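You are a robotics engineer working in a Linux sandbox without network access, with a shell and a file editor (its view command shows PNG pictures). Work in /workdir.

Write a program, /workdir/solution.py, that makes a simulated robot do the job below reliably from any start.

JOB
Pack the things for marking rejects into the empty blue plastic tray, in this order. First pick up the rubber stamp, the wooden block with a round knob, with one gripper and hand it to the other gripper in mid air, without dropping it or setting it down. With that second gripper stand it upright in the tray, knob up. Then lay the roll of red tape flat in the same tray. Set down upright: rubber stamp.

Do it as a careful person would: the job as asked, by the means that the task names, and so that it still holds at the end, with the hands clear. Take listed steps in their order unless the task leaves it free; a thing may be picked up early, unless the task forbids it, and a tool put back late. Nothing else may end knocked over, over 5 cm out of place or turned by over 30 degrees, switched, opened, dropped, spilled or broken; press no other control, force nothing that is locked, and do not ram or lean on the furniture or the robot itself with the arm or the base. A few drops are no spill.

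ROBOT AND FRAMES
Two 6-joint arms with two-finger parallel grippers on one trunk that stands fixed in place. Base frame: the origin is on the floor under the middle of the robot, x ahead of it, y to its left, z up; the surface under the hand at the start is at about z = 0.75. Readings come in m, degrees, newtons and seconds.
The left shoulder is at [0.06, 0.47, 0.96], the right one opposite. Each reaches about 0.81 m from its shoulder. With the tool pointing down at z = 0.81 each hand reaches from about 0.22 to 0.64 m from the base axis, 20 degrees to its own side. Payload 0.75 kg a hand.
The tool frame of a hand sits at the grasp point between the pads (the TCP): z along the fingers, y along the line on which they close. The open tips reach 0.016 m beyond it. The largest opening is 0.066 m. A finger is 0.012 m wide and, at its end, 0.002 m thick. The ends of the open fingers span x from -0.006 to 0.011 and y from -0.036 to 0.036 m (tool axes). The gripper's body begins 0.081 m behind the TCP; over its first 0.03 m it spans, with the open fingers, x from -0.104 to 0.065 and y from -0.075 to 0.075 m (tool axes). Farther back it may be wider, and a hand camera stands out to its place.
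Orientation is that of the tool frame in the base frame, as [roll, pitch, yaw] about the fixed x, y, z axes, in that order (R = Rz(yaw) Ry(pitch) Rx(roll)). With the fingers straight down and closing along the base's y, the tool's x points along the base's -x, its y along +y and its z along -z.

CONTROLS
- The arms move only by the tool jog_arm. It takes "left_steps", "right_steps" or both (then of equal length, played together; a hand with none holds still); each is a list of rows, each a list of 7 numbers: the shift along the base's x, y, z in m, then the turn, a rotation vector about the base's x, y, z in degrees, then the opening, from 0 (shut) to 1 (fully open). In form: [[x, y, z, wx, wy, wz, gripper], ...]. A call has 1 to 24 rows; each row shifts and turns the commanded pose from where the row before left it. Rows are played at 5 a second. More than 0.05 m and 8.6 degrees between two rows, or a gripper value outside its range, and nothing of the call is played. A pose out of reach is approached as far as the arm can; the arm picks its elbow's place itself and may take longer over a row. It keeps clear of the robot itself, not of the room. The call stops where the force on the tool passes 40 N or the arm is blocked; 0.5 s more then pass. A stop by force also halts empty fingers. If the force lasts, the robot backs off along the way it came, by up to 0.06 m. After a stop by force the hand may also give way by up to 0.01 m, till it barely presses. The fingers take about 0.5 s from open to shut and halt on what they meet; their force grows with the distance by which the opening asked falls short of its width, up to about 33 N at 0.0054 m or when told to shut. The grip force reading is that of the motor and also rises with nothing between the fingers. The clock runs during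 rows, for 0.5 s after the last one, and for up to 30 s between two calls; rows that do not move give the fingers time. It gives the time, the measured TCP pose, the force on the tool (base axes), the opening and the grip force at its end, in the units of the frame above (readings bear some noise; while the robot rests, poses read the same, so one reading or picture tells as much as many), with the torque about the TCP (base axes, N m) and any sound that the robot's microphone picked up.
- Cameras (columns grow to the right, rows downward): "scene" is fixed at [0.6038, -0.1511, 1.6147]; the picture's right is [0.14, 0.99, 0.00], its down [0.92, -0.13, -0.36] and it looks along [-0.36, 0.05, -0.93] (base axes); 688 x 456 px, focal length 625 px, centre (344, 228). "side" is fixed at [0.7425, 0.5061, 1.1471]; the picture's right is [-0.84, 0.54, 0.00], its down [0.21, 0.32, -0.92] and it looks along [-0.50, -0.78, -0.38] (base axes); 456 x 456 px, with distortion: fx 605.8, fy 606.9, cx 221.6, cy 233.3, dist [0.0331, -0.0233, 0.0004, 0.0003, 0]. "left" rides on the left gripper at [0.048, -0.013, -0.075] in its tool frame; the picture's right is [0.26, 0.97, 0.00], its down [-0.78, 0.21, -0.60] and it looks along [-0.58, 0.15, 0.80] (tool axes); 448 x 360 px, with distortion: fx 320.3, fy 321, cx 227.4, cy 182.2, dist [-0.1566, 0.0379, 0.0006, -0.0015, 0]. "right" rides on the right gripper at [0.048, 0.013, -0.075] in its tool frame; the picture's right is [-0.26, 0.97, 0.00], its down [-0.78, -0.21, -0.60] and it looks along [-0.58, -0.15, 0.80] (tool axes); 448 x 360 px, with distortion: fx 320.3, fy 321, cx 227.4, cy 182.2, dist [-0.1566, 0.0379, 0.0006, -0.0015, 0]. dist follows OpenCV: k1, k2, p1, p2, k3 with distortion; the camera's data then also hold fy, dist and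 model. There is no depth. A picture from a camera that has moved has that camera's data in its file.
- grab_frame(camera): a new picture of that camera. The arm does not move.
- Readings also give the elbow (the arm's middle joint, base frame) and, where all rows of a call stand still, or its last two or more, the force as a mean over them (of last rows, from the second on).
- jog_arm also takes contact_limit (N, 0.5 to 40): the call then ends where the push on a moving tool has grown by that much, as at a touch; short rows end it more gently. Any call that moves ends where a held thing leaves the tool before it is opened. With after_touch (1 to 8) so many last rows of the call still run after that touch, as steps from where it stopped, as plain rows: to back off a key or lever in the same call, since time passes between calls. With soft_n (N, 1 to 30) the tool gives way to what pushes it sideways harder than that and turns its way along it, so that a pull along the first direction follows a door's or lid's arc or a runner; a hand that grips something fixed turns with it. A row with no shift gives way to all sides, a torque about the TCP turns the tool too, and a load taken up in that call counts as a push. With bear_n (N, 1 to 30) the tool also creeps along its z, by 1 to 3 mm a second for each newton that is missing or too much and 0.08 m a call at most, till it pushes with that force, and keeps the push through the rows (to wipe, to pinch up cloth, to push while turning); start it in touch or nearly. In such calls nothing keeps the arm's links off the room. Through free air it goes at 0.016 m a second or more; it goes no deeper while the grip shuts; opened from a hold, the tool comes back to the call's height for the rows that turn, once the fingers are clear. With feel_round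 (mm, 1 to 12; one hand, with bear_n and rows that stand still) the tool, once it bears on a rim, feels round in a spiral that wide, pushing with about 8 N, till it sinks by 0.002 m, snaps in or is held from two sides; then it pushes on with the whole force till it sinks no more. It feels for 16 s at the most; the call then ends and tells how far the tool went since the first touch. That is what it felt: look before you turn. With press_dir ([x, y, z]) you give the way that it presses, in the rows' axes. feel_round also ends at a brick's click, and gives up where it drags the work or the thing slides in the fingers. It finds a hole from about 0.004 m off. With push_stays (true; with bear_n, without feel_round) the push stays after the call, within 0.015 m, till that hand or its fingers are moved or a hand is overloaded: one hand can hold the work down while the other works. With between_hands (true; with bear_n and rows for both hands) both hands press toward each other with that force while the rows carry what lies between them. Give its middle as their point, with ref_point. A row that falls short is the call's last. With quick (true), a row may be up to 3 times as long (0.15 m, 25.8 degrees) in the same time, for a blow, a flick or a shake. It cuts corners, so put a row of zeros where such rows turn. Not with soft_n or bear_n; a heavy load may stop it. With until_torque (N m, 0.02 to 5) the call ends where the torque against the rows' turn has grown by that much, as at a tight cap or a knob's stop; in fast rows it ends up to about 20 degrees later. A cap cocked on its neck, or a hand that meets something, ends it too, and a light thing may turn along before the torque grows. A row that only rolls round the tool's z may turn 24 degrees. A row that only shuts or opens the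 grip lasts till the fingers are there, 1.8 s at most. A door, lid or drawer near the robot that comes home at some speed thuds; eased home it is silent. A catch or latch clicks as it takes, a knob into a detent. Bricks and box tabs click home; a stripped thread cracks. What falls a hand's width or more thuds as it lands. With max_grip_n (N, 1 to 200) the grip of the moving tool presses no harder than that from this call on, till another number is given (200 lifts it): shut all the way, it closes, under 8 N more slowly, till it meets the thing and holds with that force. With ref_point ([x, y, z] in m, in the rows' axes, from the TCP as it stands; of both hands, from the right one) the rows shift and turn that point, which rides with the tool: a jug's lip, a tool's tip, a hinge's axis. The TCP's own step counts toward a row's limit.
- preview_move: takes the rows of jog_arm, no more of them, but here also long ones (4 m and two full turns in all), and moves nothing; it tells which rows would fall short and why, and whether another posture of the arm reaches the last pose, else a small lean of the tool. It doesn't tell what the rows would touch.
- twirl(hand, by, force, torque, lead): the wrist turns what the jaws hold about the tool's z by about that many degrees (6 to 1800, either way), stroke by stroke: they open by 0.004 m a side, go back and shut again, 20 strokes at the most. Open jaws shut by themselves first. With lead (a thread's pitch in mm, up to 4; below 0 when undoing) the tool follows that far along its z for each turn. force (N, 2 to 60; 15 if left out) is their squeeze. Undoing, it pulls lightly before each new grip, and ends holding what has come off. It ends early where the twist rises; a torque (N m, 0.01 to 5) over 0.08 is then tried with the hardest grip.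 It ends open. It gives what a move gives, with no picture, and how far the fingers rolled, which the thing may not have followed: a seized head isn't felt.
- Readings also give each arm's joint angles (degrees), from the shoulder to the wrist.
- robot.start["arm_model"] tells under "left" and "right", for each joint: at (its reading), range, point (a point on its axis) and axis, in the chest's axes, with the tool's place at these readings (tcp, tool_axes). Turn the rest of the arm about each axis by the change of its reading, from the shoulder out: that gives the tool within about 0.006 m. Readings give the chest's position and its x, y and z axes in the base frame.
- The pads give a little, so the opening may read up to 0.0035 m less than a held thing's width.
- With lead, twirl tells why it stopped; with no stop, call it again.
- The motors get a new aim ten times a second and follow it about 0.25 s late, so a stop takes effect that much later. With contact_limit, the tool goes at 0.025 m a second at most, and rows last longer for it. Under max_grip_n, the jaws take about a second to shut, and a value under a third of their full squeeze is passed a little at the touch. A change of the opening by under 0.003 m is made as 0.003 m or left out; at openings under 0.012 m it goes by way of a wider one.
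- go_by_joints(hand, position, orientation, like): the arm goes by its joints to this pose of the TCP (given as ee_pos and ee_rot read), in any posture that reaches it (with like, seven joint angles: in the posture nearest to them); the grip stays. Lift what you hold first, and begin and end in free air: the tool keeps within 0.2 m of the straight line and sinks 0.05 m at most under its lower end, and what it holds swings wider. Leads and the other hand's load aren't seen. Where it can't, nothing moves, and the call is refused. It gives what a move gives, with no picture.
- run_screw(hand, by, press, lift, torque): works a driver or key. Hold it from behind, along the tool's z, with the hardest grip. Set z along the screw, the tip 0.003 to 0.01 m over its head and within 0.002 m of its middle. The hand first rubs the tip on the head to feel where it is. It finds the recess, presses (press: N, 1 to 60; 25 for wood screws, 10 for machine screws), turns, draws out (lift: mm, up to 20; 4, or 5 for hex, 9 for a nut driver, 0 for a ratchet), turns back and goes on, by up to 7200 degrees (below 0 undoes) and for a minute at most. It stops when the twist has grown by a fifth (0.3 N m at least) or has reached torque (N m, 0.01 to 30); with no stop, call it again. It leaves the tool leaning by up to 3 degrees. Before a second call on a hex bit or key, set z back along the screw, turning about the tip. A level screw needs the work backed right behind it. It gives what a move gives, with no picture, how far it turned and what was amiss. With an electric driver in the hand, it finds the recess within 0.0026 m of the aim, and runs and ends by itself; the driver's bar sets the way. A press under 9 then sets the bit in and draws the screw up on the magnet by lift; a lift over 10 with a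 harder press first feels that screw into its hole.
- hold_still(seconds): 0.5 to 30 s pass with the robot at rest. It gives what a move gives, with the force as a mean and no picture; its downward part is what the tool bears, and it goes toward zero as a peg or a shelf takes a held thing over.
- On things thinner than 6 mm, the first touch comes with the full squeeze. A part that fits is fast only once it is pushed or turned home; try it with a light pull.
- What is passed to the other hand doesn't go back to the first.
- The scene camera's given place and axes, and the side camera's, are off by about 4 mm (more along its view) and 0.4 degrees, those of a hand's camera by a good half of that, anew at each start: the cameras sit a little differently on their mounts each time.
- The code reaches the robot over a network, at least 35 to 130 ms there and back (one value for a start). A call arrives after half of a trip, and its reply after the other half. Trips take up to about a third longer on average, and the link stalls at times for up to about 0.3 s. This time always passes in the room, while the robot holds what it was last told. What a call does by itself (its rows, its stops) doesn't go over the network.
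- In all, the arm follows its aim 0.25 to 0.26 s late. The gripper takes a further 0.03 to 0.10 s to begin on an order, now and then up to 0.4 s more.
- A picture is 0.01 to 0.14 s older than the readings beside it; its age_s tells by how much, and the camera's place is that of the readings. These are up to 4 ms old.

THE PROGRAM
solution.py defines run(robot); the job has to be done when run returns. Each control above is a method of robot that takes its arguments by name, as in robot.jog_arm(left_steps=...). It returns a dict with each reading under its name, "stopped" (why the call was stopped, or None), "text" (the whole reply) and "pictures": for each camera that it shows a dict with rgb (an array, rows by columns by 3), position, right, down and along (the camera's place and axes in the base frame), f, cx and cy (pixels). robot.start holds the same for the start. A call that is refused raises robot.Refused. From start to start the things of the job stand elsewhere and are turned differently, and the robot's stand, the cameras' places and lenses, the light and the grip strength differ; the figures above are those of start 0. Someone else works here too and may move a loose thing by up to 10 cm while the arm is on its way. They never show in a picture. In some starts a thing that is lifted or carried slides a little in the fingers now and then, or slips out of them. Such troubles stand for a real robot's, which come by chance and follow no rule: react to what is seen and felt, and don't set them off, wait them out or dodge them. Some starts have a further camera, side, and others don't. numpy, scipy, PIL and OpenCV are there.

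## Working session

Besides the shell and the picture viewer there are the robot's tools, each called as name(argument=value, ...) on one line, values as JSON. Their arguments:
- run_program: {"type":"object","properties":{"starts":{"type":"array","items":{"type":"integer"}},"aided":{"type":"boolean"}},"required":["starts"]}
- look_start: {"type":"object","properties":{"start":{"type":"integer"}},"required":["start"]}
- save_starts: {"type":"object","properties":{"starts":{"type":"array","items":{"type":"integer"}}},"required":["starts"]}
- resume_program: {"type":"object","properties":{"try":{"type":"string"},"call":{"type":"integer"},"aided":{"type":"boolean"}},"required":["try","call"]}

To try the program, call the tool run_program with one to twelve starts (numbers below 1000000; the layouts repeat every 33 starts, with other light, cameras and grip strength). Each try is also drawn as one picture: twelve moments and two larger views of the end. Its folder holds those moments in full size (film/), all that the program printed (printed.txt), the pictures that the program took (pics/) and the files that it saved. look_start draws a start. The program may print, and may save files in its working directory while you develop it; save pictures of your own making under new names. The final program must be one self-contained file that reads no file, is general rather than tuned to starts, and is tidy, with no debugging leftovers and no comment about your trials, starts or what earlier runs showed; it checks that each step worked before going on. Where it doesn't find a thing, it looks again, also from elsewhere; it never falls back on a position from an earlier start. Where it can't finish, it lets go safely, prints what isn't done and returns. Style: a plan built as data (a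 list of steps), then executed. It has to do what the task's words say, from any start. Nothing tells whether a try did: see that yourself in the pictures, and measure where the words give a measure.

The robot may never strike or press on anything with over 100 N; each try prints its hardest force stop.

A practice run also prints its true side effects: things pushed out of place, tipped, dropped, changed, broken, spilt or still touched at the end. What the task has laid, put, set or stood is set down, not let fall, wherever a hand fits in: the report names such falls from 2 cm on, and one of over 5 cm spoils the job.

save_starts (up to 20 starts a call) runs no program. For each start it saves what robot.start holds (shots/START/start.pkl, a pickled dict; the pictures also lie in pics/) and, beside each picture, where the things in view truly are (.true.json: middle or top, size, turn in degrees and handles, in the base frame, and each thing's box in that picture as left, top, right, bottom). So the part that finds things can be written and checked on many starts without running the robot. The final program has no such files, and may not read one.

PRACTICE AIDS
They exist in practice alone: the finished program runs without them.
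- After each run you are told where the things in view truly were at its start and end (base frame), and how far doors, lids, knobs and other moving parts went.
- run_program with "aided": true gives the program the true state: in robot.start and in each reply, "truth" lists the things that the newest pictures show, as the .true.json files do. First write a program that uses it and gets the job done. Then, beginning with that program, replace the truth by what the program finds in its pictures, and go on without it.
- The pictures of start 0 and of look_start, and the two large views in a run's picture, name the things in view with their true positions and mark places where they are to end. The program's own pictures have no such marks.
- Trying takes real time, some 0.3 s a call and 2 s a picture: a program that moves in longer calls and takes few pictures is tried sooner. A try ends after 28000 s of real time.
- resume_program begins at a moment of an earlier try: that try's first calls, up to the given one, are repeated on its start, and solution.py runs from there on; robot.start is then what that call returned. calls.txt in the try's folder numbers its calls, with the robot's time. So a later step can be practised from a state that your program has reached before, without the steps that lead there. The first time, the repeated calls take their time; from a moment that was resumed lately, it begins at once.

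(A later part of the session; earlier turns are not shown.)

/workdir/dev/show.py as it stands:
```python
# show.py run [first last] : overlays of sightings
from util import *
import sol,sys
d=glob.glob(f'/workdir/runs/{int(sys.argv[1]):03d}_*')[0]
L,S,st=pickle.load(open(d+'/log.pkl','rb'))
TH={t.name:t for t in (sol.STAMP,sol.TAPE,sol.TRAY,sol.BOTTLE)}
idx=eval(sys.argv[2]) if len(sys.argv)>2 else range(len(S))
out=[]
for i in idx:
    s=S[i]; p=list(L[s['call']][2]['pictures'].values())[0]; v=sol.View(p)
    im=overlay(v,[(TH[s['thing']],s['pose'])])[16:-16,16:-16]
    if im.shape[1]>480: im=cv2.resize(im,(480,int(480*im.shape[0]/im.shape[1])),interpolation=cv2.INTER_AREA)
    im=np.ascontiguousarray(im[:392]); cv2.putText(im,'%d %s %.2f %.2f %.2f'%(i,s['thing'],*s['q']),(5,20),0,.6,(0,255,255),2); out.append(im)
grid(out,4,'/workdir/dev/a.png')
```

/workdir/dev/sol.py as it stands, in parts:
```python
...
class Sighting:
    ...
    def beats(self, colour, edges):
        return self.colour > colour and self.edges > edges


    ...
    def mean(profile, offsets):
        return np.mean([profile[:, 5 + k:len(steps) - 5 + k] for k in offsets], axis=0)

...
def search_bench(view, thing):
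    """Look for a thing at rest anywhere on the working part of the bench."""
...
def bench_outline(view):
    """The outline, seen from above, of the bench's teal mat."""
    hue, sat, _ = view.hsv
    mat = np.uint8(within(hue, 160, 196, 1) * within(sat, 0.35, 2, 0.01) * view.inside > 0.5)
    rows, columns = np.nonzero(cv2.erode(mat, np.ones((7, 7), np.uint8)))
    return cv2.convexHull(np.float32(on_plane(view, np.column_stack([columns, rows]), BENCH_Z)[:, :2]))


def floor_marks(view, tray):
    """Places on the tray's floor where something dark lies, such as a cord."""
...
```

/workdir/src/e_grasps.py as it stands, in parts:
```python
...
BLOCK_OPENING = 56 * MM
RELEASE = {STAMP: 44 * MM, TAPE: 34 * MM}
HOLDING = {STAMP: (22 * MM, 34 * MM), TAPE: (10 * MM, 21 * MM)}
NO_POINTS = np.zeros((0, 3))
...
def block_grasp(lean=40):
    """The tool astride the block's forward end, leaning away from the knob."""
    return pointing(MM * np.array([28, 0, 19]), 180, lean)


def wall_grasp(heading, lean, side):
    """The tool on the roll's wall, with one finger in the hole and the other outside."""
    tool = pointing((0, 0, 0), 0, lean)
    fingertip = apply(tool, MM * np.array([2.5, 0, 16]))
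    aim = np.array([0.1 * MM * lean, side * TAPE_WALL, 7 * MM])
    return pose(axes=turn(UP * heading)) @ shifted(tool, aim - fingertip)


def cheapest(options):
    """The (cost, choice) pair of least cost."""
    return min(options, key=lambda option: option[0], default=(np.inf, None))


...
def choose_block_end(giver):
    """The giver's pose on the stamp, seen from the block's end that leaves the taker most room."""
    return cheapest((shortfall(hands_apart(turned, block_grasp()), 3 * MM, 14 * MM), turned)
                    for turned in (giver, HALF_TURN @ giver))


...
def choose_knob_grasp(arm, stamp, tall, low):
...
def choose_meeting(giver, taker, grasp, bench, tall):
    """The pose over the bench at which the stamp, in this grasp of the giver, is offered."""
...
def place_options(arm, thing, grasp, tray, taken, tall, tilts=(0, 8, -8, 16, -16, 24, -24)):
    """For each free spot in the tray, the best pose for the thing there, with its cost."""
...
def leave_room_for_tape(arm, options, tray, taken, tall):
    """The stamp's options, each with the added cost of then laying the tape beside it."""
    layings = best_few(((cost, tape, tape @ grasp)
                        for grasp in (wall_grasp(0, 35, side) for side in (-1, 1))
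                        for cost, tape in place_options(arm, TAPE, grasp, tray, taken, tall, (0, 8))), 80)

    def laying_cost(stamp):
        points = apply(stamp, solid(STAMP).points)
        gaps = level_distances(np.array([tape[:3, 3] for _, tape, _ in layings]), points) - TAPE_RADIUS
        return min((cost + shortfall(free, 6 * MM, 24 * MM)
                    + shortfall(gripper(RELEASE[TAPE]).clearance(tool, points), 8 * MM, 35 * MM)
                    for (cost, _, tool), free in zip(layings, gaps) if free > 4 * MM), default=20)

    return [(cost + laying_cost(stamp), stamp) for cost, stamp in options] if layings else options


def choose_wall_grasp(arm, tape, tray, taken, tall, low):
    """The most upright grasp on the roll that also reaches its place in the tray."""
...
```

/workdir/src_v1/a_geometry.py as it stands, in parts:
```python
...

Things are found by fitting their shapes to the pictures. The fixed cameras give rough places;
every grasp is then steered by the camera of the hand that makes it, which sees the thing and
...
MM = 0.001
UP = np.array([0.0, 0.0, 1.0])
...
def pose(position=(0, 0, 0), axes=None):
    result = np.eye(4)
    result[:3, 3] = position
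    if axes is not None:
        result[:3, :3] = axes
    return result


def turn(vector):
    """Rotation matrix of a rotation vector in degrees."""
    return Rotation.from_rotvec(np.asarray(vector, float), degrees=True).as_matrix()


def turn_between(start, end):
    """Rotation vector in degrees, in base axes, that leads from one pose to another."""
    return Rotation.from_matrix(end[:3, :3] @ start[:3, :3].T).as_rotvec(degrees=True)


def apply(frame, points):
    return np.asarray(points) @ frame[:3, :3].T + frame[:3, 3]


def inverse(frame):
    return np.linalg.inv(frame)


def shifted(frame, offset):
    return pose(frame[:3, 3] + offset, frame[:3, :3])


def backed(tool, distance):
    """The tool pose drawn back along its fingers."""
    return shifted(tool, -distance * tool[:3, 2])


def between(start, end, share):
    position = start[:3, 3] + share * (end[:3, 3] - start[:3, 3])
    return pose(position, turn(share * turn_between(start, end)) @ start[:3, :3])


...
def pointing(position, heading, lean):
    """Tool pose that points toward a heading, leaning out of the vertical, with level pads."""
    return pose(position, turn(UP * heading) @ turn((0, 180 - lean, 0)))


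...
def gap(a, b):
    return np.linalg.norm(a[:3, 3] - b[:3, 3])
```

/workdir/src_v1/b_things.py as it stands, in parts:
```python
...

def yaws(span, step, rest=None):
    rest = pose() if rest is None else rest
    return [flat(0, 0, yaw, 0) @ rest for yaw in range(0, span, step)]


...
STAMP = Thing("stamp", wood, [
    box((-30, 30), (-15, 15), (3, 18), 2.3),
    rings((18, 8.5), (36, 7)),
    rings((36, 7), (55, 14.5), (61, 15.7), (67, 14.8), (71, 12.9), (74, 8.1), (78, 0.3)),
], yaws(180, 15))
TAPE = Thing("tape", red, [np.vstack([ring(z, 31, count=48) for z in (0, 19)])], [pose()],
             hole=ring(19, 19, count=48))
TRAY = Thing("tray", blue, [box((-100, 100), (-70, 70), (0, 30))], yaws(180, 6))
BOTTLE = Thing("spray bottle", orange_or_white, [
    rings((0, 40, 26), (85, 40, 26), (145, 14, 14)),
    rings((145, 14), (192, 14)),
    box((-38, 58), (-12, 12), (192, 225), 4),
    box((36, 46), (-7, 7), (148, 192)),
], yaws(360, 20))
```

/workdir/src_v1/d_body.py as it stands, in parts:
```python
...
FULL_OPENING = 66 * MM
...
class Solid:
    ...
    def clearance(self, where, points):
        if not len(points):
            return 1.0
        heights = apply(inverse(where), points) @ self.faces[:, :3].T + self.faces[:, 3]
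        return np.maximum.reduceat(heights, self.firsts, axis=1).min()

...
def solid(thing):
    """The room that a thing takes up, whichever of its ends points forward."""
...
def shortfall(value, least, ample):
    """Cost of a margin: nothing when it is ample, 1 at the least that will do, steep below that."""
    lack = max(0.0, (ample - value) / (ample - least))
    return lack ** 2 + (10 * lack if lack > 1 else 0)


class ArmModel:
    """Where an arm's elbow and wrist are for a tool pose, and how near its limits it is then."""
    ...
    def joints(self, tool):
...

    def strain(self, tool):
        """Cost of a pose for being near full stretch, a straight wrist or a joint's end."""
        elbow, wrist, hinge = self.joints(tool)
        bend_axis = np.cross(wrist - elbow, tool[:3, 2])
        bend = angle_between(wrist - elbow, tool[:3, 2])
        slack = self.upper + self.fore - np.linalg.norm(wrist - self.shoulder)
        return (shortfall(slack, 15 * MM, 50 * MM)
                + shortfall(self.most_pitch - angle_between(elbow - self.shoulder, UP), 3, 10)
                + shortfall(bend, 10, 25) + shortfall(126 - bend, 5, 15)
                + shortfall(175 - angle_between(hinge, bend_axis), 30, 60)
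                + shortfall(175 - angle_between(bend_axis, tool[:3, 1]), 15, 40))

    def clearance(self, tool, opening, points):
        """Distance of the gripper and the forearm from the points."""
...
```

```bash
cd /workdir; python - <<'E'
p='src/e_grasps.py'; s=open(p).read()
s=s.replace('''wall_grasp(0, 35, side) for side in (-1, 1))
                        for cost, tape in place_options(arm, TAPE, grasp, tray, taken, tall, (0, 8))), 80)''','''wall_grasp(0, 40, side) for side in (-1, 1))
                        for cost, tape in place_options(arm, TAPE, grasp, tray, taken, tall)), 80)''')
open(p,'w').write(s)
E
cat > src/f_hand.py <<'E'
# ---------------------------------------------------------------- moving a hand

class Setback(Exception):
    """A step did not work."""


def expect(condition, complaint):
    if not condition:
        raise Setback(complaint)


class Hand:
    """One arm with its gripper, and the thing in it with its pose in the tool frame."""

    def __init__(self, robot, side, readings):
        self.robot, self.side, self.readings = robot, side, readings
        self.arm = ArmModel(readings["arm_model"][side], np.asarray(readings["chest position"]))
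        self.asked_opening = FULL_OPENING
        self.sinking = True
        self.load = None
        self.held = pose()

    @property
    def tool(self):
        angles = self.readings[self.side + "_ee_rot"]
        return pose(self.readings[self.side + "_ee_pos"],
                    Rotation.from_euler("xyz", angles, degrees=True).as_matrix())

    @property
    def opening(self):
        return self.readings[self.side + "_opening"]

    @property
    def grasp(self):
        return inverse(self.held)

    def feel_load(self):
        """Forget the load if the fingers have closed past it."""
        if self.load and self.opening < 0.6 * HOLDING[self.load][0]:
            self.load = None

    def play(self, steps):
        """Play steps of shift and turn."""
        grip = min(1.0, self.asked_opening / FULL_OPENING)
        rows = [[float(value) for value in (*step, grip)] for step in steps]
        load, pitch = self.load, self.arm.pitch(self.tool)
        for first in range(0, len(rows), 24):
            self.readings.update(self.robot.jog_arm(**{self.side + "_steps": rows[first:first + 24]}))
            self.feel_load()
            expect(self.load is load, f"the {self.side} hand has lost its load")
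            expect(not self.readings["stopped"], f"the {self.side} arm was stopped: {self.readings['stopped']}")
        if abs(self.arm.pitch(self.tool) - pitch) > 0.2:
            self.sinking = self.arm.pitch(self.tool) > pitch

    def jog(self, goal, speed):
        """One straight, eased move from the pose that is read to the goal."""
        way = np.append(goal[:3, 3] - self.tool[:3, 3], turn_between(self.tool, goal))
        count = int(max(np.linalg.norm(way[:3]) / (0.2 * speed), np.linalg.norm(way[3:]) / 6)) + 1
        shares = np.array([0.35, 0.7] + [1] * (count - 2) + [0.7, 0.35] if count > 2 else [1] * count)
        self.play(np.outer(shares / shares.sum(), way))

    def take_up_slack(self):
        """Raise the command at the shoulder till the arm, which friction holds back, follows."""
        height, shoulder = self.tool[2, 3], self.arm.shoulder
        for share in (1.2, 0.5, 0.5, 0.5, 0.5, 0.5, 0.5):
            hinge = self.arm.joints(self.tool)[2]
            self.jog(pose(shoulder, turn(-share * hinge)) @ shifted(self.tool, -shoulder), 0.1)
            if self.tool[2, 3] > height + 1.5 * MM:
                break
        self.sinking = False

    def move(self, goal, speed, tolerance=12 * MM):
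        """Go to the goal, and make up for the soft joints till the readings are within tolerance."""
        if self.sinking and self.arm.pitch(goal) < self.arm.pitch(self.tool) - 0.5:
            self.take_up_slack()
        for _ in range(6):
            self.jog(goal, speed)
            if gap(self.tool, goal) < tolerance and twist(self.tool, goal) < 3:
                return
        expect(gap(self.tool, goal) < tolerance + 6 * MM and twist(self.tool, goal) < 5,
               f"the {self.side} arm fell short of its goal")

    def lower(self, lowest):
        """Sink in short steps, at most to this height; whether something bears the hand up."""
        heights = [self.tool[2, 3]]
        while heights[-1] > lowest:
            self.play([(0, 0, -1.5 * MM, 0, 0, 0)] * 2)
            heights.append(self.tool[2, 3])
            if len(heights) > 2 and heights[-3] - heights[-1] < 2 * MM:
                return True
        return False

    def grip(self, opening):
        if opening > 0:
            self.load = None
        if opening != self.asked_opening:
            self.asked_opening = opening
            self.play(np.zeros((3, 6)))

    def wait(self, seconds):
        self.readings.update(self.robot.hold_still(seconds=seconds))
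        self.feel_load()


E
cat > src/g_job.py <<'E'
# ---------------------------------------------------------------- the job

PARKED = {"left": pointing((0.30, 0.27, 1.05), -40, 15), "right": pointing((0.28, -0.33, 1.07), 30, 10)}
HUB = {"left": np.array([0.36, 0.10, 1.0]), "right": np.array([0.33, -0.17, 1.0])}
LOOKOUTS = {"left": [pointing((0.36, 0.08, 1.02), heading, 5) for heading in (-10, -55)],
            "right": [pointing((0.35, -0.20, 1.03), heading, 5) for heading in (45, 0, -35)]}
FREE, LADEN, NEAR = 0.13, 0.09, 0.05
FIRST_DOUBT = (20 * MM,) * 3 + (4,) * 3
LATER_DOUBT = (4 * MM,) * 3 + (1.5,) * 3
CLEAR_VIEW = {STAMP: (0.6, 0.5), TAPE: (0.6, 0.45), TRAY: (0.6, 0.45), BOTTLE: (0.3, 0.35)}
CLOSE_VIEW = {STAMP: (0.45, 0.4), TAPE: (0.55, 0.35), TRAY: (0.25, 0.25)}


class Job:
    """What is known of the bench, and the steps of the job."""

    def __init__(self, robot):
        self.robot = robot
        readings = dict(robot.start)
        self.left, self.right = (Hand(robot, side, readings) for side in ("left", "right"))
        self.places = {}
        self.bench = None
        self.marks = NO_POINTS

    # ---- looking

    def view(self, camera):
        return View(self.robot.grab_frame(camera=camera)["pictures"][camera])

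    def points(self, *things):
        return np.vstack([NO_POINTS] + [apply(self.places[thing], solid(thing).points)
                                        for thing in things if thing in self.places])

    def views_of_bench(self):
        """Ever more pictures of the bench: from the fixed cameras, then from the empty hands."""
        yield self.view("scene")
        for hand in (self.left, self.right):
            self.park(hand)
        yield self.view("scene")
        if "side" in self.robot.start["pictures"]:
            yield self.view("side")
        for hand in (self.right, self.left):
            for lookout in [] if hand.load else LOOKOUTS[hand.side]:
                self.travel(hand, lookout)
                yield self.view(hand.side)
            self.park(hand)

    def find(self, *things):
        """Find the things on the bench, looking again and from elsewhere for those not seen."""
        missing = set(things)
        for view in self.views_of_bench():
            if self.bench is None:
                self.bench = bench_outline(view)
            for thing in list(missing):
                found = search_bench(view, thing)
                if found.beats(*CLEAR_VIEW[thing]):
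                    self.places[thing] = found.pose
                    missing.remove(thing)
                    if thing is TRAY and not len(self.marks):
                        self.marks = floor_marks(view, found.pose)
            if not missing:
                return
        expect(missing <= {BOTTLE}, "cannot see the " + " or the ".join(thing.name for thing in missing))

    def watch(self, *things):
        """Make sure that the things, as far as the arms leave them in sight, have not been moved."""
        view = self.view("scene")
        for thing in things:
            found = search_bench(view, thing)
            if thing in self.places and found.beats(*CLEAR_VIEW[thing]) and found.shown > 0.5:
                moved = displacement(thing, self.places[thing], found.pose) > 12 * MM
                expect(not moved, f"the {thing.name} has been moved")

    def check_load(self, hand):
        """See how the load sits in the hand, where it may have slid or swivelled."""
        thing = hand.load
        guesses = [pose(axes=turn((0, swivel, 0))) @ hand.held for swivel in (0, -12, 12, -25, 25, -40, 40)]
        found = sight(self.view(hand.side), thing, [hand.tool @ guess for guess in guesses],
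                      10 * MM, (4 * MM,) * 3 + (5,) * 3)
        expect(found.beats(*CLOSE_VIEW[thing]), f"the {thing.name} is not seen in the {hand.side} hand")
        held, hand.held = hand.held, inverse(hand.tool) @ found.pose
        return displacement(thing, held, hand.held)

    # ---- moving

    def travel(self, hand, goal):
        """Go to the goal by the route that keeps farthest from things and from the arm's limits."""
        start, obstacles = hand.tool, self.points(*self.places)

        def hazard(tool):
            room = hand.arm.clearance(tool, FULL_OPENING, obstacles)
            if hand.load:
                room = min(room, solid(hand.load).clearance(tool @ hand.held, obstacles))
            return shortfall(room, 10 * MM, 50 * MM) + 0.3 * hand.arm.strain(tool)

        def leg(a, b):
            length = gap(a, b) + 2 * MM * twist(a, b)
            shares = np.linspace(0, 1, int(length / 0.04) + 3)
            return length * (0.2 + np.mean([hazard(between(a, b, share)) for share in shares]))

        halfway = between(start, goal, 0.5)
        stages = [[shifted(start, 0.06 * UP), backed(start, 0.06)],
                  [pose(position, turn(righting * np.cross(halfway[:3, 2], -UP)) @ halfway[:3, :3])
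                   for position in (halfway[:3, 3], halfway[:3, 3] + 0.06 * UP, HUB[hand.side])
                   for righting in (0, 20, 40)],
                  [shifted(goal, 0.06 * UP), backed(goal, 0.06)], [goal]]
        routes = [(0.0, [start])]
        for stage in stages:
            routes += [cheapest((cost + leg(route[-1], via) + 0.005, route + [via]) for cost, route in routes)
                       for via in stage]
        for waypoint in routes[-1][1][1:]:
            hand.move(waypoint, LADEN if hand.load else FREE, 15 * MM)

    def park(self, hand):
        if gap(hand.tool, PARKED[hand.side]) > 30 * MM:
            self.travel(hand, PARKED[hand.side])

    def close_in(self, hand, thing, where, grasp, stages):
        """Step toward a grasp on a thing, sighting it anew before each stage; its last pose."""
        reach, doubt = 50 * MM, FIRST_DOUBT
        for distance in stages:
            found = sight(self.view(hand.side), thing, [where], reach, doubt)
            expect(found.beats(*CLOSE_VIEW[thing]) and gap(found.pose, where) < 1.2 * reach,
                   f"the {thing.name} is not where it was")
            where, reach, doubt = found.pose, 10 * MM, LATER_DOUBT
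            goal = backed(where @ grasp, distance)
            if gap(hand.tool, goal) > 2.5 * MM:
                hand.move(goal, NEAR, 2 * MM)
        return where

    def take(self, hand, thing, where):
        """Shut the fingers on the thing at this pose."""
        held = inverse(hand.tool) @ where
        hand.grip(0)
        least, most = HOLDING[thing]
        expect(least < hand.opening < most, f"the {hand.side} hand missed the {thing.name}")
        hand.load, hand.held = thing, held

    def release(self, hand, thing):
        """Open the fingers just clear of the thing and draw the hand back along them."""
        hand.grip(RELEASE[thing])
        for distance in (15 * MM, 55 * MM):
            hand.move(backed(hand.tool, distance), NEAR, 4 * MM)

    # ---- the steps

    def survey(self):
        for hand in (self.left, self.right):
            self.park(hand)
        self.find(STAMP, TAPE, TRAY, BOTTLE)

    def pick(self, hand, thing):
        self.find(thing, TRAY)
        where = self.places[thing]
        if thing is STAMP:
            cost, grasp = choose_knob_grasp(hand.arm, where, self.points(BOTTLE), self.points(TRAY, TAPE))
        else:
            cost, grasp = choose_wall_grasp(hand.arm, where, self.places[TRAY],
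                                            np.vstack([self.marks, self.points(STAMP)]),
                                            self.points(BOTTLE, STAMP), self.points(TRAY))
        expect(grasp is not None, f"the {thing.name} is out of reach")
        hand.grip(FULL_OPENING)
        self.travel(hand, backed(where @ grasp, 90 * MM))
        self.watch(thing)
        where = self.close_in(hand, thing, where, grasp, [50 * MM])
        hand.grip(FULL_OPENING if thing is STAMP else RELEASE[TAPE])
        where = self.close_in(hand, thing, where, grasp, [25 * MM, 0, 0])
        self.take(hand, thing, where)
        del self.places[thing]
        hand.move(shifted(hand.tool, 65 * MM * UP), NEAR)
        self.check_load(hand)

    def pick_stamp(self):
        if self.right.load is not STAMP:
            self.pick(self.right, STAMP)

    def hand_over(self):
        giver, taker = self.right, self.left
        if taker.load is not STAMP:
            self.pick_stamp()
            self.check_load(giver)
            _, grasp = choose_block_end(giver.grasp)
            giver.held = inverse(grasp)
            _, meeting = choose_meeting(giver.arm, taker.arm, grasp, self.bench, self.points(BOTTLE))
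            self.travel(giver, meeting @ grasp)
            expect(self.check_load(giver) < 12 * MM, "the stamp has shifted in the right hand")
            stamp = giver.tool @ giver.held
            taker.grip(BLOCK_OPENING)
            self.travel(taker, backed(stamp @ block_grasp(), 90 * MM))
            stamp = self.close_in(taker, STAMP, stamp, block_grasp(), [55 * MM, 25 * MM, 0, 0])
            self.take(taker, STAMP, stamp)
        self.release(giver, STAMP)
        self.park(giver)

    def put_in_tray(self, hand, thing):
        if hand.load is not thing:
            self.pick(hand, thing)
        self.find(TRAY)
        self.check_load(hand)
        tray = self.places[TRAY]
        taken, tall = np.vstack([self.marks, self.points(STAMP, TAPE)]), self.points(BOTTLE, STAMP)
        options = place_options(hand.arm, thing, hand.grasp, tray, taken, tall)
        if thing is STAMP:
            options = leave_room_for_tape(self.right.arm, options, tray, taken, tall)
        _, where = cheapest(options)
        expect(where is not None, f"there is no room for the {thing.name} in the tray")
        spot = inverse(tray) @ where
        hover = shifted(where @ hand.grasp, 55 * MM * UP)
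        self.travel(hand, backed(hover, 75 * MM))
        self.watch(TRAY)
        expect(self.check_load(hand) < 10 * MM, f"the {thing.name} has shifted in the {hand.side} hand")
        tray = self.close_in(hand, TRAY, tray, shifted(spot @ hand.grasp, 55 * MM * UP), [35 * MM, 0])
        self.check_load(hand)
        tool = tray @ spot @ hand.grasp
        hand.move(shifted(tool, 35 * MM * UP), NEAR, 3 * MM)
        hand.move(shifted(tool, 18 * MM * UP), NEAR, 3 * MM)
        touched = hand.lower(tool[2, 3] - 25 * MM)
        print("touch", touched, (hand.tool - tool)[:3, 3].round(4) * 1000)
        self.check_load(hand)
        self.release(hand, thing)
        self.park(hand)
        self.find(thing, TRAY)
        print("spot", (spot[:2, 3] * 1000).round(), ((inverse(self.places[TRAY]) @ self.places[thing])[:2, 3] * 1000).round())

    def withdraw(self):
        """Draw both hands away from whatever they were at."""
        for hand in (self.left, self.right):
            hand.wait(0.5)
            if gap(hand.tool, PARKED[hand.side]) > 30 * MM and not hand.load:
                hand.grip(max(hand.asked_opening, RELEASE[TAPE], hand.opening + 12 * MM))
                hand.move(backed(hand.tool, 60 * MM), NEAR)
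                self.park(hand)


def run(robot):
    job = Job(robot)
    plan = [(job.survey,), (job.pick_stamp,), (job.hand_over,), (job.put_in_tray, job.left, STAMP),
            (job.pick, job.right, TAPE), (job.put_in_tray, job.right, TAPE)]
    for action, *arguments in plan:
        print(action.__name__)
        for _ in range(3):
            try:
                action(*arguments)
                break
            except Setback as setback:
                print("SETBACK", setback)
                job.withdraw()
        else:
            return
E
python - <<'E'
p='/workdir/src/a_geometry.py'; s=open(p).read()
s=s.replace('''    return np.linalg.norm(a[:3, 3] - b[:3, 3])
''','''    return np.linalg.norm(a[:3, 3] - b[:3, 3])


def twist(a, b):
    return np.linalg.norm(turn_between(a, b))
''')
open(p,'w').write(s)
p='/workdir/src/b_things.py'; s=open(p).read()
s=s.replace('''def yaws(''','''def displacement(thing, a, b):
    """How far the thing's outline differs between two poses."""
    before, after = apply(a, thing.points), apply(b, thing.points)
    return np.linalg.norm(before[:, None] - after, axis=2).min(1).max()


def yaws(''')
open(p,'w').write(s)
p='/workdir/src/d_body.py'; s=open(p).read()
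s=s.replace('''    def strain(self, tool):''','''    def pitch(self, tool):
        """The upper arm's angle from the vertical."""
        elbow, _, hinge = self.joints(tool)
        return np.degrees(np.arctan2(np.cross(hinge, UP) @ (elbow - self.shoulder), elbow[2] - self.shoulder[2]))

    def strain(self, tool):''')
open(p,'w').write(s)
E
cat > dev/tail.py <<'E'


# ---- dev instrumentation
import pickle as _pk, traceback as _tb, sys as _sys, time as _tm, builtins as _bi
_LOG=[]; _SIGHTS=[]; _OUT=open('trace.txt','w')
def _t(*a): _bi.print(*a,file=_OUT,flush=True)
def print(*a):
    _t('>>',*a); _bi.print('#%d'%len(_LOG),*a)
class _Proxy:
    def __init__(s,r): s._r=r; s.start=r.start; s.Refused=r.Refused; s.n=0
    def __getattr__(s,name):
        f=getattr(s._r,name)
        def g(**k):
            r=f(**k); s.n+=1; _LOG.append((name,k,{a:b for a,b in r.items()}))
            if name=='jog_arm':
                h='left' if 'left_steps' in k else 'right'; rows=np.array(k[h+'_steps'])
                extra=[l for l in r['text'].split('\n') if l.split(':')[0] not in _KEYS and 'joints allow' not in l and l.strip()]
                _t('   #%d %s n%d d%s w%s g%.2f -> %s F%s op%.1f %s'%(s.n,h[0],len(rows),np.round(rows[:,:3].sum(0)*1e3).astype(int),np.round(rows[:,3:6].sum(0)).astype(int),rows[-1,6],np.round(np.array(r[h+'_ee_pos'])*1e3,1),np.round(r[h+'_ft_force']).astype(int),r[h+'_opening']*1e3,r['stopped'] or ''), *extra)
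                if extra: _bi.print('#%d'%s.n,*[e[:150] for e in extra])
            return r
        return g
_KEYS={'clock','chest position','chest axes'}|{h+'_'+k for h in ('left','right') for k in ('ee_pos','ee_rot','ft_force','torque','opening','grip_force','joint angles','elbow')}
_sight=sight
def sight(view,thing,guesses,*a,**k):
    f=_sight(view,thing,guesses,*a,**k)
    g=min(guesses,key=lambda q:gap(q,f.pose)+1e-3*twist(q,f.pose),default=pose()) if len(guesses)>7 or not guesses else guesses[0]
    tr=[t for t in _LOG[-1][2].get('truth',[]) if t['name'].split()[-1]==thing.name.split()[-1]] if _LOG else []
    _t('  SEE %d %s %s @%s d%s w%s c%.2f e%.2f s%.2f'%(len(_SIGHTS),_LOG[view.call][1].get('camera'),thing.name,np.round(f.pose[:3,3]*1e3).astype(int),np.round((f.pose[:3,3]-g[:3,3])*1e3,1),np.round(turn_between(g,f.pose),1),f.colour,f.edges,f.shown),*[(t['centre'],t.get('yaw'),t.get('tilt'),t.get('foot_top_z')) for t in tr])
    _SIGHTS.append(dict(call=getattr(view,'call',None),thing=thing.name,pose=f.pose,guesses=guesses,args=a,kw=k,q=(f.colour,f.edges,f.shown)))
    return f
_View=View
class View(_View):
    def __init__(s,p):
        super().__init__(p); s.call=len(_LOG)-1
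_run=run
def run(robot):
    t0=_tm.time()
    try: _run(_Proxy(robot))
    except Exception: _tb.print_exc(file=_sys.stdout)
    finally:
        _pk.dump((_LOG,_SIGHTS,dict(robot.start)),open('log.pkl','wb')); _bi.print('real %.0f s cpu %.0f s'%(_tm.time()-t0,_tm.process_time()))
E
cd dev; ./build.sh tail.py; python -c "import sol"
```

```text
(no output)
```

run_program(starts=[1], aided=true)

```text
start 1: the program ran to its end; ended at 238 s after 174 calls; force stops 0; side effects: insulating tape is still touched; insulating tape doesn't lie flat; picture: runs/006_start1/film.png
truly, at the start (base frame, m): rubber stamp middle [0.506, -0.111, 0.789], turned 0.0 degrees; finished goods tray middle [0.552, 0.042, 0.765], turned -135.0 degrees; insulating tape middle [0.443, -0.161, 0.759], turned -138.0 degrees; scouring sponge middle [0.325, -0.156, 0.766]; flux cleaner spray trigger middle [0.63, -0.19, 0.93], turned to -0.0 degrees (shut 0.0, open 20.0); ink pad middle [0.488, -0.29, 0.758], turned -135.0 degrees; flux cleaner spray middle [0.608, -0.212, 0.862], turned -135.0 degrees; lot card middle [0.41, -0.042, 0.75], turned -135.0 degrees; soldering station plug middle [0.459, 0.078, 0.668], turned -135.0 degrees; battery tester switch middle [0.638, 0.17, 0.789], turned to -24.0 degrees (shut -24.0, open 24.0); battery tester plug middle [0.731, -0.08, 0.764], turned -135.0 degrees
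truly, at the end (base frame, m): rubber stamp middle [0.577, 0.004, 0.791], turned 124.0 degrees; finished goods tray middle [0.553, 0.042, 0.765], turned -135.0 degrees; insulating tape middle [0.467, 0.035, 0.898], turned -88.0 degrees; lot card middle [0.41, -0.042, 0.75], turned -135.0 degrees; battery tester switch middle [0.638, 0.17, 0.789], turned to -24.0 degrees (shut -24.0, open 24.0); scouring sponge middle [0.325, -0.156, 0.766]; battery tester cord middle [0.704, 0.082, 0.758]; flux cleaner spray middle [0.608, -0.212, 0.862], turned -135.0 degrees; battery tester plug middle [0.731, -0.08, 0.764], turned -135.0 degrees; battery tester middle [0.711, 0.228, 0.773], turned -120.0 degrees; battery tester spring contact middle [0.731, 0.215, 0.79], slid to -0.0 (shut 0.0, open 0.006); ink pad middle [0.488, -0.29, 0.758], turned -135.0 degrees; yellow torch cover middle [0.821, 0.063, 0.789], turned 133.0 degrees; yellow torch cover middle [0.818, 0.056, 0.778], turned 134.0 degrees; yellow torch cover middle [0.814, 0.049, 0.767], turned 134.0 degrees; yellow torch cover middle [0.825, 0.069, 0.799], turned 133.0 degrees
truly, parts that move: flux cleaner spray trigger turns from 0 (shut) to 20 (open) degrees: -0 at the start, -0 to -0 on the way, -0 at the end; battery tester switch turns from -24 (shut) to 24 (open) degrees: -24 at the start, -24 to -24 on the way, -24 at the end; battery tester spring contact slides from 0 (shut) to 6 (open) mm: -0 at the start, -0 to -0 on the way, -0 at the end
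#0 survey
#8 pick_stamp
#19 left_mean force: [3.36, -3.43, 0.24] right_mean force: [-10.24, -10.75, 5.74]
#25 hand_over
#31 left_mean force: [4.83, -5.19, 3.46] right_mean force: [3.84, 0.24, 5.27]
#40 left_mean force: [-14.7, 18.55, 2.57] right_mean force: [0.78, -0.65, 2.49]
#41 left_mean force: [-13.06, 16.74, 2.4] right_mean force: [-4.82, -1.73, 2.57]
#49 put_in_tray
#73 touch True [-2.3  0.6  0.5]
#75 left_mean force: [-3.47, 1.52, 0.52] right_mean force: [2.58, 1.78, -0.17]
#85 spot [-48.   6.] [-45.  10.]
#85 pick
#87 left_mean force: [5.12, -4.23, 1.13] right_mean force: [2.51, 1.83, 0.75]
#92 left_mean force: [3.87, -3.18, 0.01] right_mean force: [-4.4, -4.06, 5.58]
#109 left_mean force: [2.81, -2.47, 0.03] right_mean force: [4.17, -1.17, 24.44]
#119 put_in_tray
#139 touch True [1.2 0.6 3.8]
#140 SETBACK the tape is not seen in the right hand
#160 SETBACK the tray is not where it was
#172 SETBACK the tray is not where it was
real 354 s cpu 66 s
```

```bash
cd /workdir/dev; sed -i "s/'joint angles','elbow')/'joint angles','elbow','mean force')/" tail.py; grep -v '^   #' ../runs/006_start1/trace.txt | cut -c1-150 | sed -n '1,200p' | grep -v "scene" ; sed -n '/#104 /,/#146 /p' ../runs/006_start1/trace.txt | grep '^   #' | cut -c1-110
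```

```text
>> survey
>> pick_stamp
  SEE 7 right stamp @[ 521 -130  753] d[ 19.9 -28.7   2.6] w[-3.7 -1.6 -1.1] c0.92 e0.93 s0.77 ([0.506, -0.111, 0.789], 0.0, 0, [0.75, 0.828])
  SEE 8 right stamp @[ 520 -128  750] d[-0.4  1.3 -2.2] w[ 0.1 -0.  -0.1] c0.81 e0.92 s0.47 ([0.506, -0.111, 0.789], 0.0, 0, [0.75, 0.828])
  SEE 9 right stamp @[ 521 -127  750] d[ 0.3  1.2 -0.2] w[-0.   0.1  0.1] c0.66 e0.89 s0.52 ([0.506, -0.111, 0.789], 0.0, 0, [0.75, 0.828])
  SEE 10 right stamp @[ 521 -126  749] d[ 0.4  0.9 -0.8] w[0.1 0.2 0. ] c0.60 e0.74 s0.50 ([0.506, -0.111, 0.789], 0.0, 0, [0.75, 0.828])
  SEE 11 right stamp @[ 523 -122  814] d[-0.3  0.8  0.2] w[ 2.   0.5 -0.6] c0.60 e0.65 s0.50 ([0.509, -0.108, 0.855], 0.0, 2, [0.816, 0.895])
>> hand_over
  SEE 12 right stamp @[ 525 -122  813] d[ 2.  -0.2 -0.2] w[-0.1 -1.3  0.7] c0.60 e0.65 s0.51 ([0.509, -0.108, 0.856], 0.0, 2, [0.816, 0.895])
  SEE 13 right stamp @[ 400 -122  827] d[ 0.1 -2.  -0.1] w[-1.  -0.5 -0.4] c0.70 e0.68 s0.48 ([0.396, -0.127, 0.865], 87.0, 2, [0.825, 0.905])
  SEE 14 left stamp @[ 396 -119  831] d[-4.1  2.9  4. ] w[-2.  2. -1.] c0.92 e0.87 s0.94 ([0.395, -0.127, 0.863], 87.0, 2, [0.823, 0.904])
  SEE 15 left stamp @[ 397 -121  829] d[ 0.6 -2.3 -1.6] w[-0.2  0.1 -0.4] c0.94 e0.91 s0.94 ([0.395, -0.127, 0.862], 87.0, 2, [0.822, 0.903])
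  SEE 16 left stamp @[ 397 -122  828] d[-0.  -0.4 -1. ] w[-0.3  0.1 -0.1] c0.96 e0.91 s0.94 ([0.394, -0.127, 0.862], 87.0, 3, [0.821, 0.902])
  SEE 17 left stamp @[ 397 -122  827] d[-0.  -0.2 -1.1] w[-0.4  0.   0. ] c0.95 e0.92 s0.94 ([0.394, -0.128, 0.862], 87.0, 3, [0.821, 0.902])
>> put_in_tray
  SEE 19 left stamp @[ 396 -123  826] d[-0.2  0.5 -0.4] w[ 0.3 -0.1  0.2] c0.91 e0.91 s0.97 ([0.394, -0.129, 0.86], 87.0, 2, [0.82, 0.901])
  SEE 21 left stamp @[550  51 869] d[0.2 0.3 1. ] w[0.9 0.5 0.2] c0.56 e0.53 s0.99 ([0.55, 0.042, 0.904], 123.0, 3, [0.865, 0.944])
  SEE 22 left tray @[550  47 753] d[ 3.4 -6.7  3.1] w[-1.5  0.6  1.2] c0.56 e0.95 s0.15 ([0.552, 0.042, 0.765], -135.0, 0, [0.75, 0.78])
  SEE 23 left tray @[551  47 753] d[ 0.7 -0.1  0. ] w[0.1 0.1 0. ] c0.59 e0.94 s0.17 ([0.552, 0.042, 0.765], -135.0, 0, [0.75, 0.78])
  SEE 24 left stamp @[583  10 810] d[ 1.6 -1.6 -0.4] w[-0.4  0.1 -0.2] c0.51 e0.55 s0.97 ([0.582, 0.004, 0.846], 124.0, 1, [0.806, 0.885])
>> touch True [-2.3  0.6  0.5]
  SEE 25 left stamp @[579  10 756] d[-0.1 -0.  -0.2] w[0.1 0.  0.5] c0.54 e0.69 s0.84 ([0.577, 0.004, 0.792], 124.0, 1, [0.752, 0.832])
>> spot [-48.   6.] [-45.  10.]
>> pick
  SEE 31 right tape @[ 460 -177  751] d[ 22.8 -25.8   1.3] w[-3.8 -2.1 -0.3] c0.94 e0.82 s0.96 ([0.443, -0.161, 0.759], -138.0, 0, [0.75, 0.769])
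  SEE 32 right tape @[ 460 -176  750] d[-0.2  1.5 -1.2] w[-0.  -0.6  0.2] c0.93 e0.83 s0.94 ([0.443, -0.161, 0.759], -138.0, 0, [0.75, 0.769])
  SEE 33 right tape @[ 460 -174  750] d[-0.1  1.5 -0.2] w[ 0.3 -0.1  0. ] c0.91 e0.82 s0.91 ([0.443, -0.161, 0.759], -138.0, 0, [0.75, 0.769])
  SEE 34 right tape @[ 460 -175  751] d[-0.3 -0.4  1. ] w[ 0.3 -1.2  0.2] c0.91 e0.81 s0.89 ([0.442, -0.162, 0.76], -138.0, 1, [0.75, 0.77])
  SEE 35 right tape @[ 463 -179  812] d[ 3.4  0.5 -0.2] w[  1.  -14.3   0.9] c0.89 e0.71 s0.90 ([0.444, -0.167, 0.822], -124.0, 14, [0.802, 0.842])
>> put_in_tray
  SEE 37 right tape @[ 463 -179  813] d[0.6 0.3 0.9] w[ 0.1 -0.1 -0. ] c0.89 e0.71 s0.90 ([0.445, -0.167, 0.824], -124.0, 14, [0.804, 0.844])
  SEE 39 right tape @[493  32 887] d[ 0.1 -0.9 -0.3] w[ 0.1 -0.1  0.1] c0.80 e0.74 s0.90 ([0.487, 0.034, 0.906], -75.0, 10, [0.889, 0.922])
  SEE 40 right tray @[555  36 737] d[  8.2 -18.  -13.1] w[-2.  -1.6  2.2] c0.43 e0.46 s0.17 ([0.552, 0.042, 0.765], -135.0, 0, [0.75, 0.78])
  SEE 41 right tray @[555  36 737] d[-0.2  0.3  0.4] w[-0.1  0.  -0.2] c0.32 e0.34 s0.26 ([0.552, 0.042, 0.765], -135.0, 0, [0.75, 0.78])
  SEE 42 right tape @[516  49 796] d[ 0.5  0.4 -0.7] w[ 0.1 -0.9 -0.1] c0.75 e0.65 s0.91 ([0.509, 0.052, 0.815], -73.0, 7, [0.801, 0.83])
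>> touch True [1.2 0.6 3.8]
  SEE 43 right tape @[524  49 759] d[ 6.5  1.  13.1] w[-2.6 -1.3 -1.3] c0.39 e0.38 s0.73 ([0.51, 0.051, 0.765], -73.0, 7, [0.751, 0.78])
>> SETBACK the tape is not seen in the right hand
  SEE 46 right tape @[ 288 -354 1051] d[-1.2 -1.2  0.9] w[-0.4  1.4  0.3] c0.92 e0.79 s0.90 ([0.289, -0.349, 1.066], -106.0, 15, [1.046, 1.086])
  SEE 48 right tape @[487  24 869] d[0.3 2.7 0.3] w[ 1.1 -0.7  0.1] c0.80 e0.72 s0.90 ([0.481, 0.026, 0.888], -75.0, 9, [0.872, 0.905])
  SEE 49 right tray @[520  66 718] d[-26.9  12.5 -31.7] w[ 2.3 -0.4 -3.6] c0.36 e0.22 s0.24 ([0.553, 0.042, 0.765], -135.0, 0, [0.75, 0.78])
>> SETBACK the tray is not where it was
  SEE 51 right tape @[487  25 870] d[-0.5 -0.8 -0.4] w[ 0.1 -0.1 -0.1] c0.80 e0.73 s0.90 ([0.481, 0.027, 0.889], -75.0, 9, [0.873, 0.905])
  SEE 53 right tape @[478  30 877] d[-0.2 -0.8  0.2] w[-0.5  0.4 -0.1] c0.84 e0.72 s0.90 ([0.467, 0.035, 0.898], -88.0, 17, [0.876, 0.919])
  SEE 54 right tray @[533  57 730] d[-13.5   3.4 -20.4] w[-0.3  0.1  0.4] c0.00 e0.16 s0.00 ([0.553, 0.042, 0.765], -135.0, 0, [0.75, 0.78])
>> SETBACK the tray is not where it was
   #104 r n1 d[-3 -1 -2] w[ 0 -1  0] g0.52 -> [ 451.8 -150.6  772.5] F[17 15 11] op33.0 
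   #105 r n1 d[-2  0 -3] w[0 0 0] g0.52 -> [ 450.7 -151.6  772.6] F[13 10 15] op33.3 
   #106 r n1 d[-1  1 -3] w[0 0 0] g0.52 -> [ 450.8 -151.4  772.7] F[10  6 19] op33.7 
   #107 r n1 d[-1  0 -3] w[0 0 0] g0.52 -> [ 450.6 -151.3  772.5] F[ 6  6 22] op34.0 
   #108 r n1 d[ 0  0 -3] w[0 0 0] g0.52 -> [ 450.1 -151.2  771.7] F[ 2 -1 24] op33.7 
   #109 r n3 d[0 0 0] w[0 0 0] g0.00 -> [ 452.5 -154.8  771. ] F[ 4 -2 24] op19.5  left_mean force: [2.81, -2.
   #110 r n1 d[ 2  3 10] w[ 1 -1  0] g0.00 -> [ 452.3 -154.8  770.9] F[ 8  2 15] op19.5 
   #111 r n1 d[1 1 4] w[0 0 0] g0.00 -> [ 452.2 -154.7  770.8] F[11  7 11] op19.5 
   #112 r n1 d[1 1 4] w[0 0 0] g0.00 -> [ 452.  -154.7  770.9] F[14  8  8] op19.5 
   #113 r n1 d[1 1 4] w[0 0 0] g0.00 -> [ 451.3 -155.2  770.7] F[12  7  2] op19.1 
   #114 r n1 d[1 1 4] w[0 0 0] g0.00 -> [ 450.3 -154.7  771.3] F[14  7 -1] op19.1 
   #115 r n1 d[1 1 4] w[0 0 0] g0.00 -> [ 449.4 -154.3  771.4] F[11  8 -1] op18.8 
   #116 r n1 d[1 1 4] w[0 0 0] g0.00 -> [ 448.3 -153.8  771.7] F[12 12 -5] op18.2 
   #117 r n9 d[ 4 -1 64] w[-1 -1  1] g0.00 -> [ 445.3 -154.   823.5] F[ 4  5 -9] op14.5 
   #118 r n2 d[ 7 -1 13] w[ 0 -1  0] g0.00 -> [ 450.1 -156.4  833.2] F[  0   1 -10] op14.5 
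   #122 r n14 d[ 17 191  64] w[-2 11 52] g0.00 -> [470.7  37.9 911. ] F[-19 -20  -2] op14.5 
   #126 r n9 d[ 11   1 -62] w[-4 -3  3] g0.00 -> [483.2  38.1 849.1] F[-18 -20   2] op14.5 
   #128 r n6 d[  8  18 -29] w[0 0 0] g0.00 -> [492.3  55.5 819.6] F[-22 -25   1] op14.5 
   #130 r n2 d[  0  -2 -18] w[0 1 0] g0.00 -> [491.9  55.3 804.6] F[-9 -9  4] op14.5 
   #131 r n1 d[ 0 -1 -3] w[0 0 0] g0.00 -> [491.3  54.9 801. ] F[-6 -7  4] op14.5 
   #132 r n2 d[  1  -1 -17] w[0 0 0] g0.00 -> [492.   53.5 784.8] F[-4 -4  4] op14.5 
   #133 r n2 d[ 0  0 -3] w[0 0 0] g0.00 -> [492.3  53.6 781.9] F[-5 -5  6] op14.5 
   #134 r n2 d[ 0  0 -3] w[0 0 0] g0.00 -> [492.2  53.5 778.4] F[-5 -5  4] op14.5 
   #135 r n2 d[ 0  0 -3] w[0 0 0] g0.00 -> [492.   53.2 774.9] F[-8 -7  6] op14.5 
   #136 r n2 d[ 0  0 -3] w[0 0 0] g0.00 -> [491.9  53.3 772.6] F[-7 -7  6] op14.5 
   #137 r n2 d[ 0  0 -3] w[0 0 0] g0.00 -> [492.2  53.2 770. ] F[ -9 -10   7] op14.5 
   #138 r n2 d[ 0  0 -3] w[0 0 0] g0.00 -> [492.7  53.7 770.1] F[-8 -8  7] op14.5 
   #139 r n2 d[ 0  0 -3] w[0 0 0] g0.00 -> [493.6  54.5 769.9] F[-16 -17  10] op14.5 
   #144 r n1 d[ 3  3 14] w[ 1 -1  0] g0.00 -> [494.1  55.4 770. ] F[8 9 1] op14.5 
   #145 r n1 d[1 1 6] w[0 0 0] g0.00 -> [494.1  55.4 770. ] F[-1  0 -2] op14.5 
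   #146 r n1 d[1 1 6] w[0 0 0] g0.00 -> [493.6  55.2 769.9] F[ 8 11 -4] op14.5 
```

```bash
cd /workdir/dev; python show.py 6 '[21,24,33,34,35,40,41,43,49,54,22,11]'; sed -n '/#92 /,/#104 /p' ../runs/006_start1/trace.txt | grep '^   #' | cut -c1-100
```

```text
   #92 r n3 d[0 0 0] w[0 0 0] g0.52 -> [ 419.6 -153.4  808.5] F[-5 -3  6] op34.0  left_mean force: [
   #94 r n5 d[ 15   0 -21] w[0 0 0] g0.52 -> [ 433.1 -155.   788.2] F[-10 -10   9] op34.3 
   #95 r n1 d[ 1  2 -1] w[0 0 0] g0.52 -> [ 434.2 -153.9  787. ] F[-10 -10   6] op34.0 
   #97 r n5 d[ 17   3 -18] w[1 0 0] g0.52 -> [ 452.  -147.9  772.9] F[-8 -8 11] op34.0 
   #98 r n1 d[-1 -3 -4] w[0 0 0] g0.52 -> [ 453.9 -147.3  772.2] F[-3 -2 10] op34.0 
   #99 r n1 d[-3 -3 -3] w[0 1 0] g0.52 -> [ 454.1 -147.4  771.9] F[ 5  8 10] op33.7 
   #100 r n1 d[-3 -3 -3] w[0 1 0] g0.52 -> [ 453.1 -148.8  771.5] F[10  8  7] op33.0 
   #101 r n1 d[-2 -2 -3] w[ 0  0 -1] g0.52 -> [ 453.2 -149.1  771.8] F[13 12  8] op33.3 
   #102 r n1 d[-2 -1 -3] w[0 0 0] g0.52 -> [ 452.7 -149.7  771.9] F[16 15  9] op33.0 
   #104 r n1 d[-3 -1 -2] w[ 0 -1  0] g0.52 -> [ 451.8 -150.6  772.5] F[17 15 11] op33.0 
```

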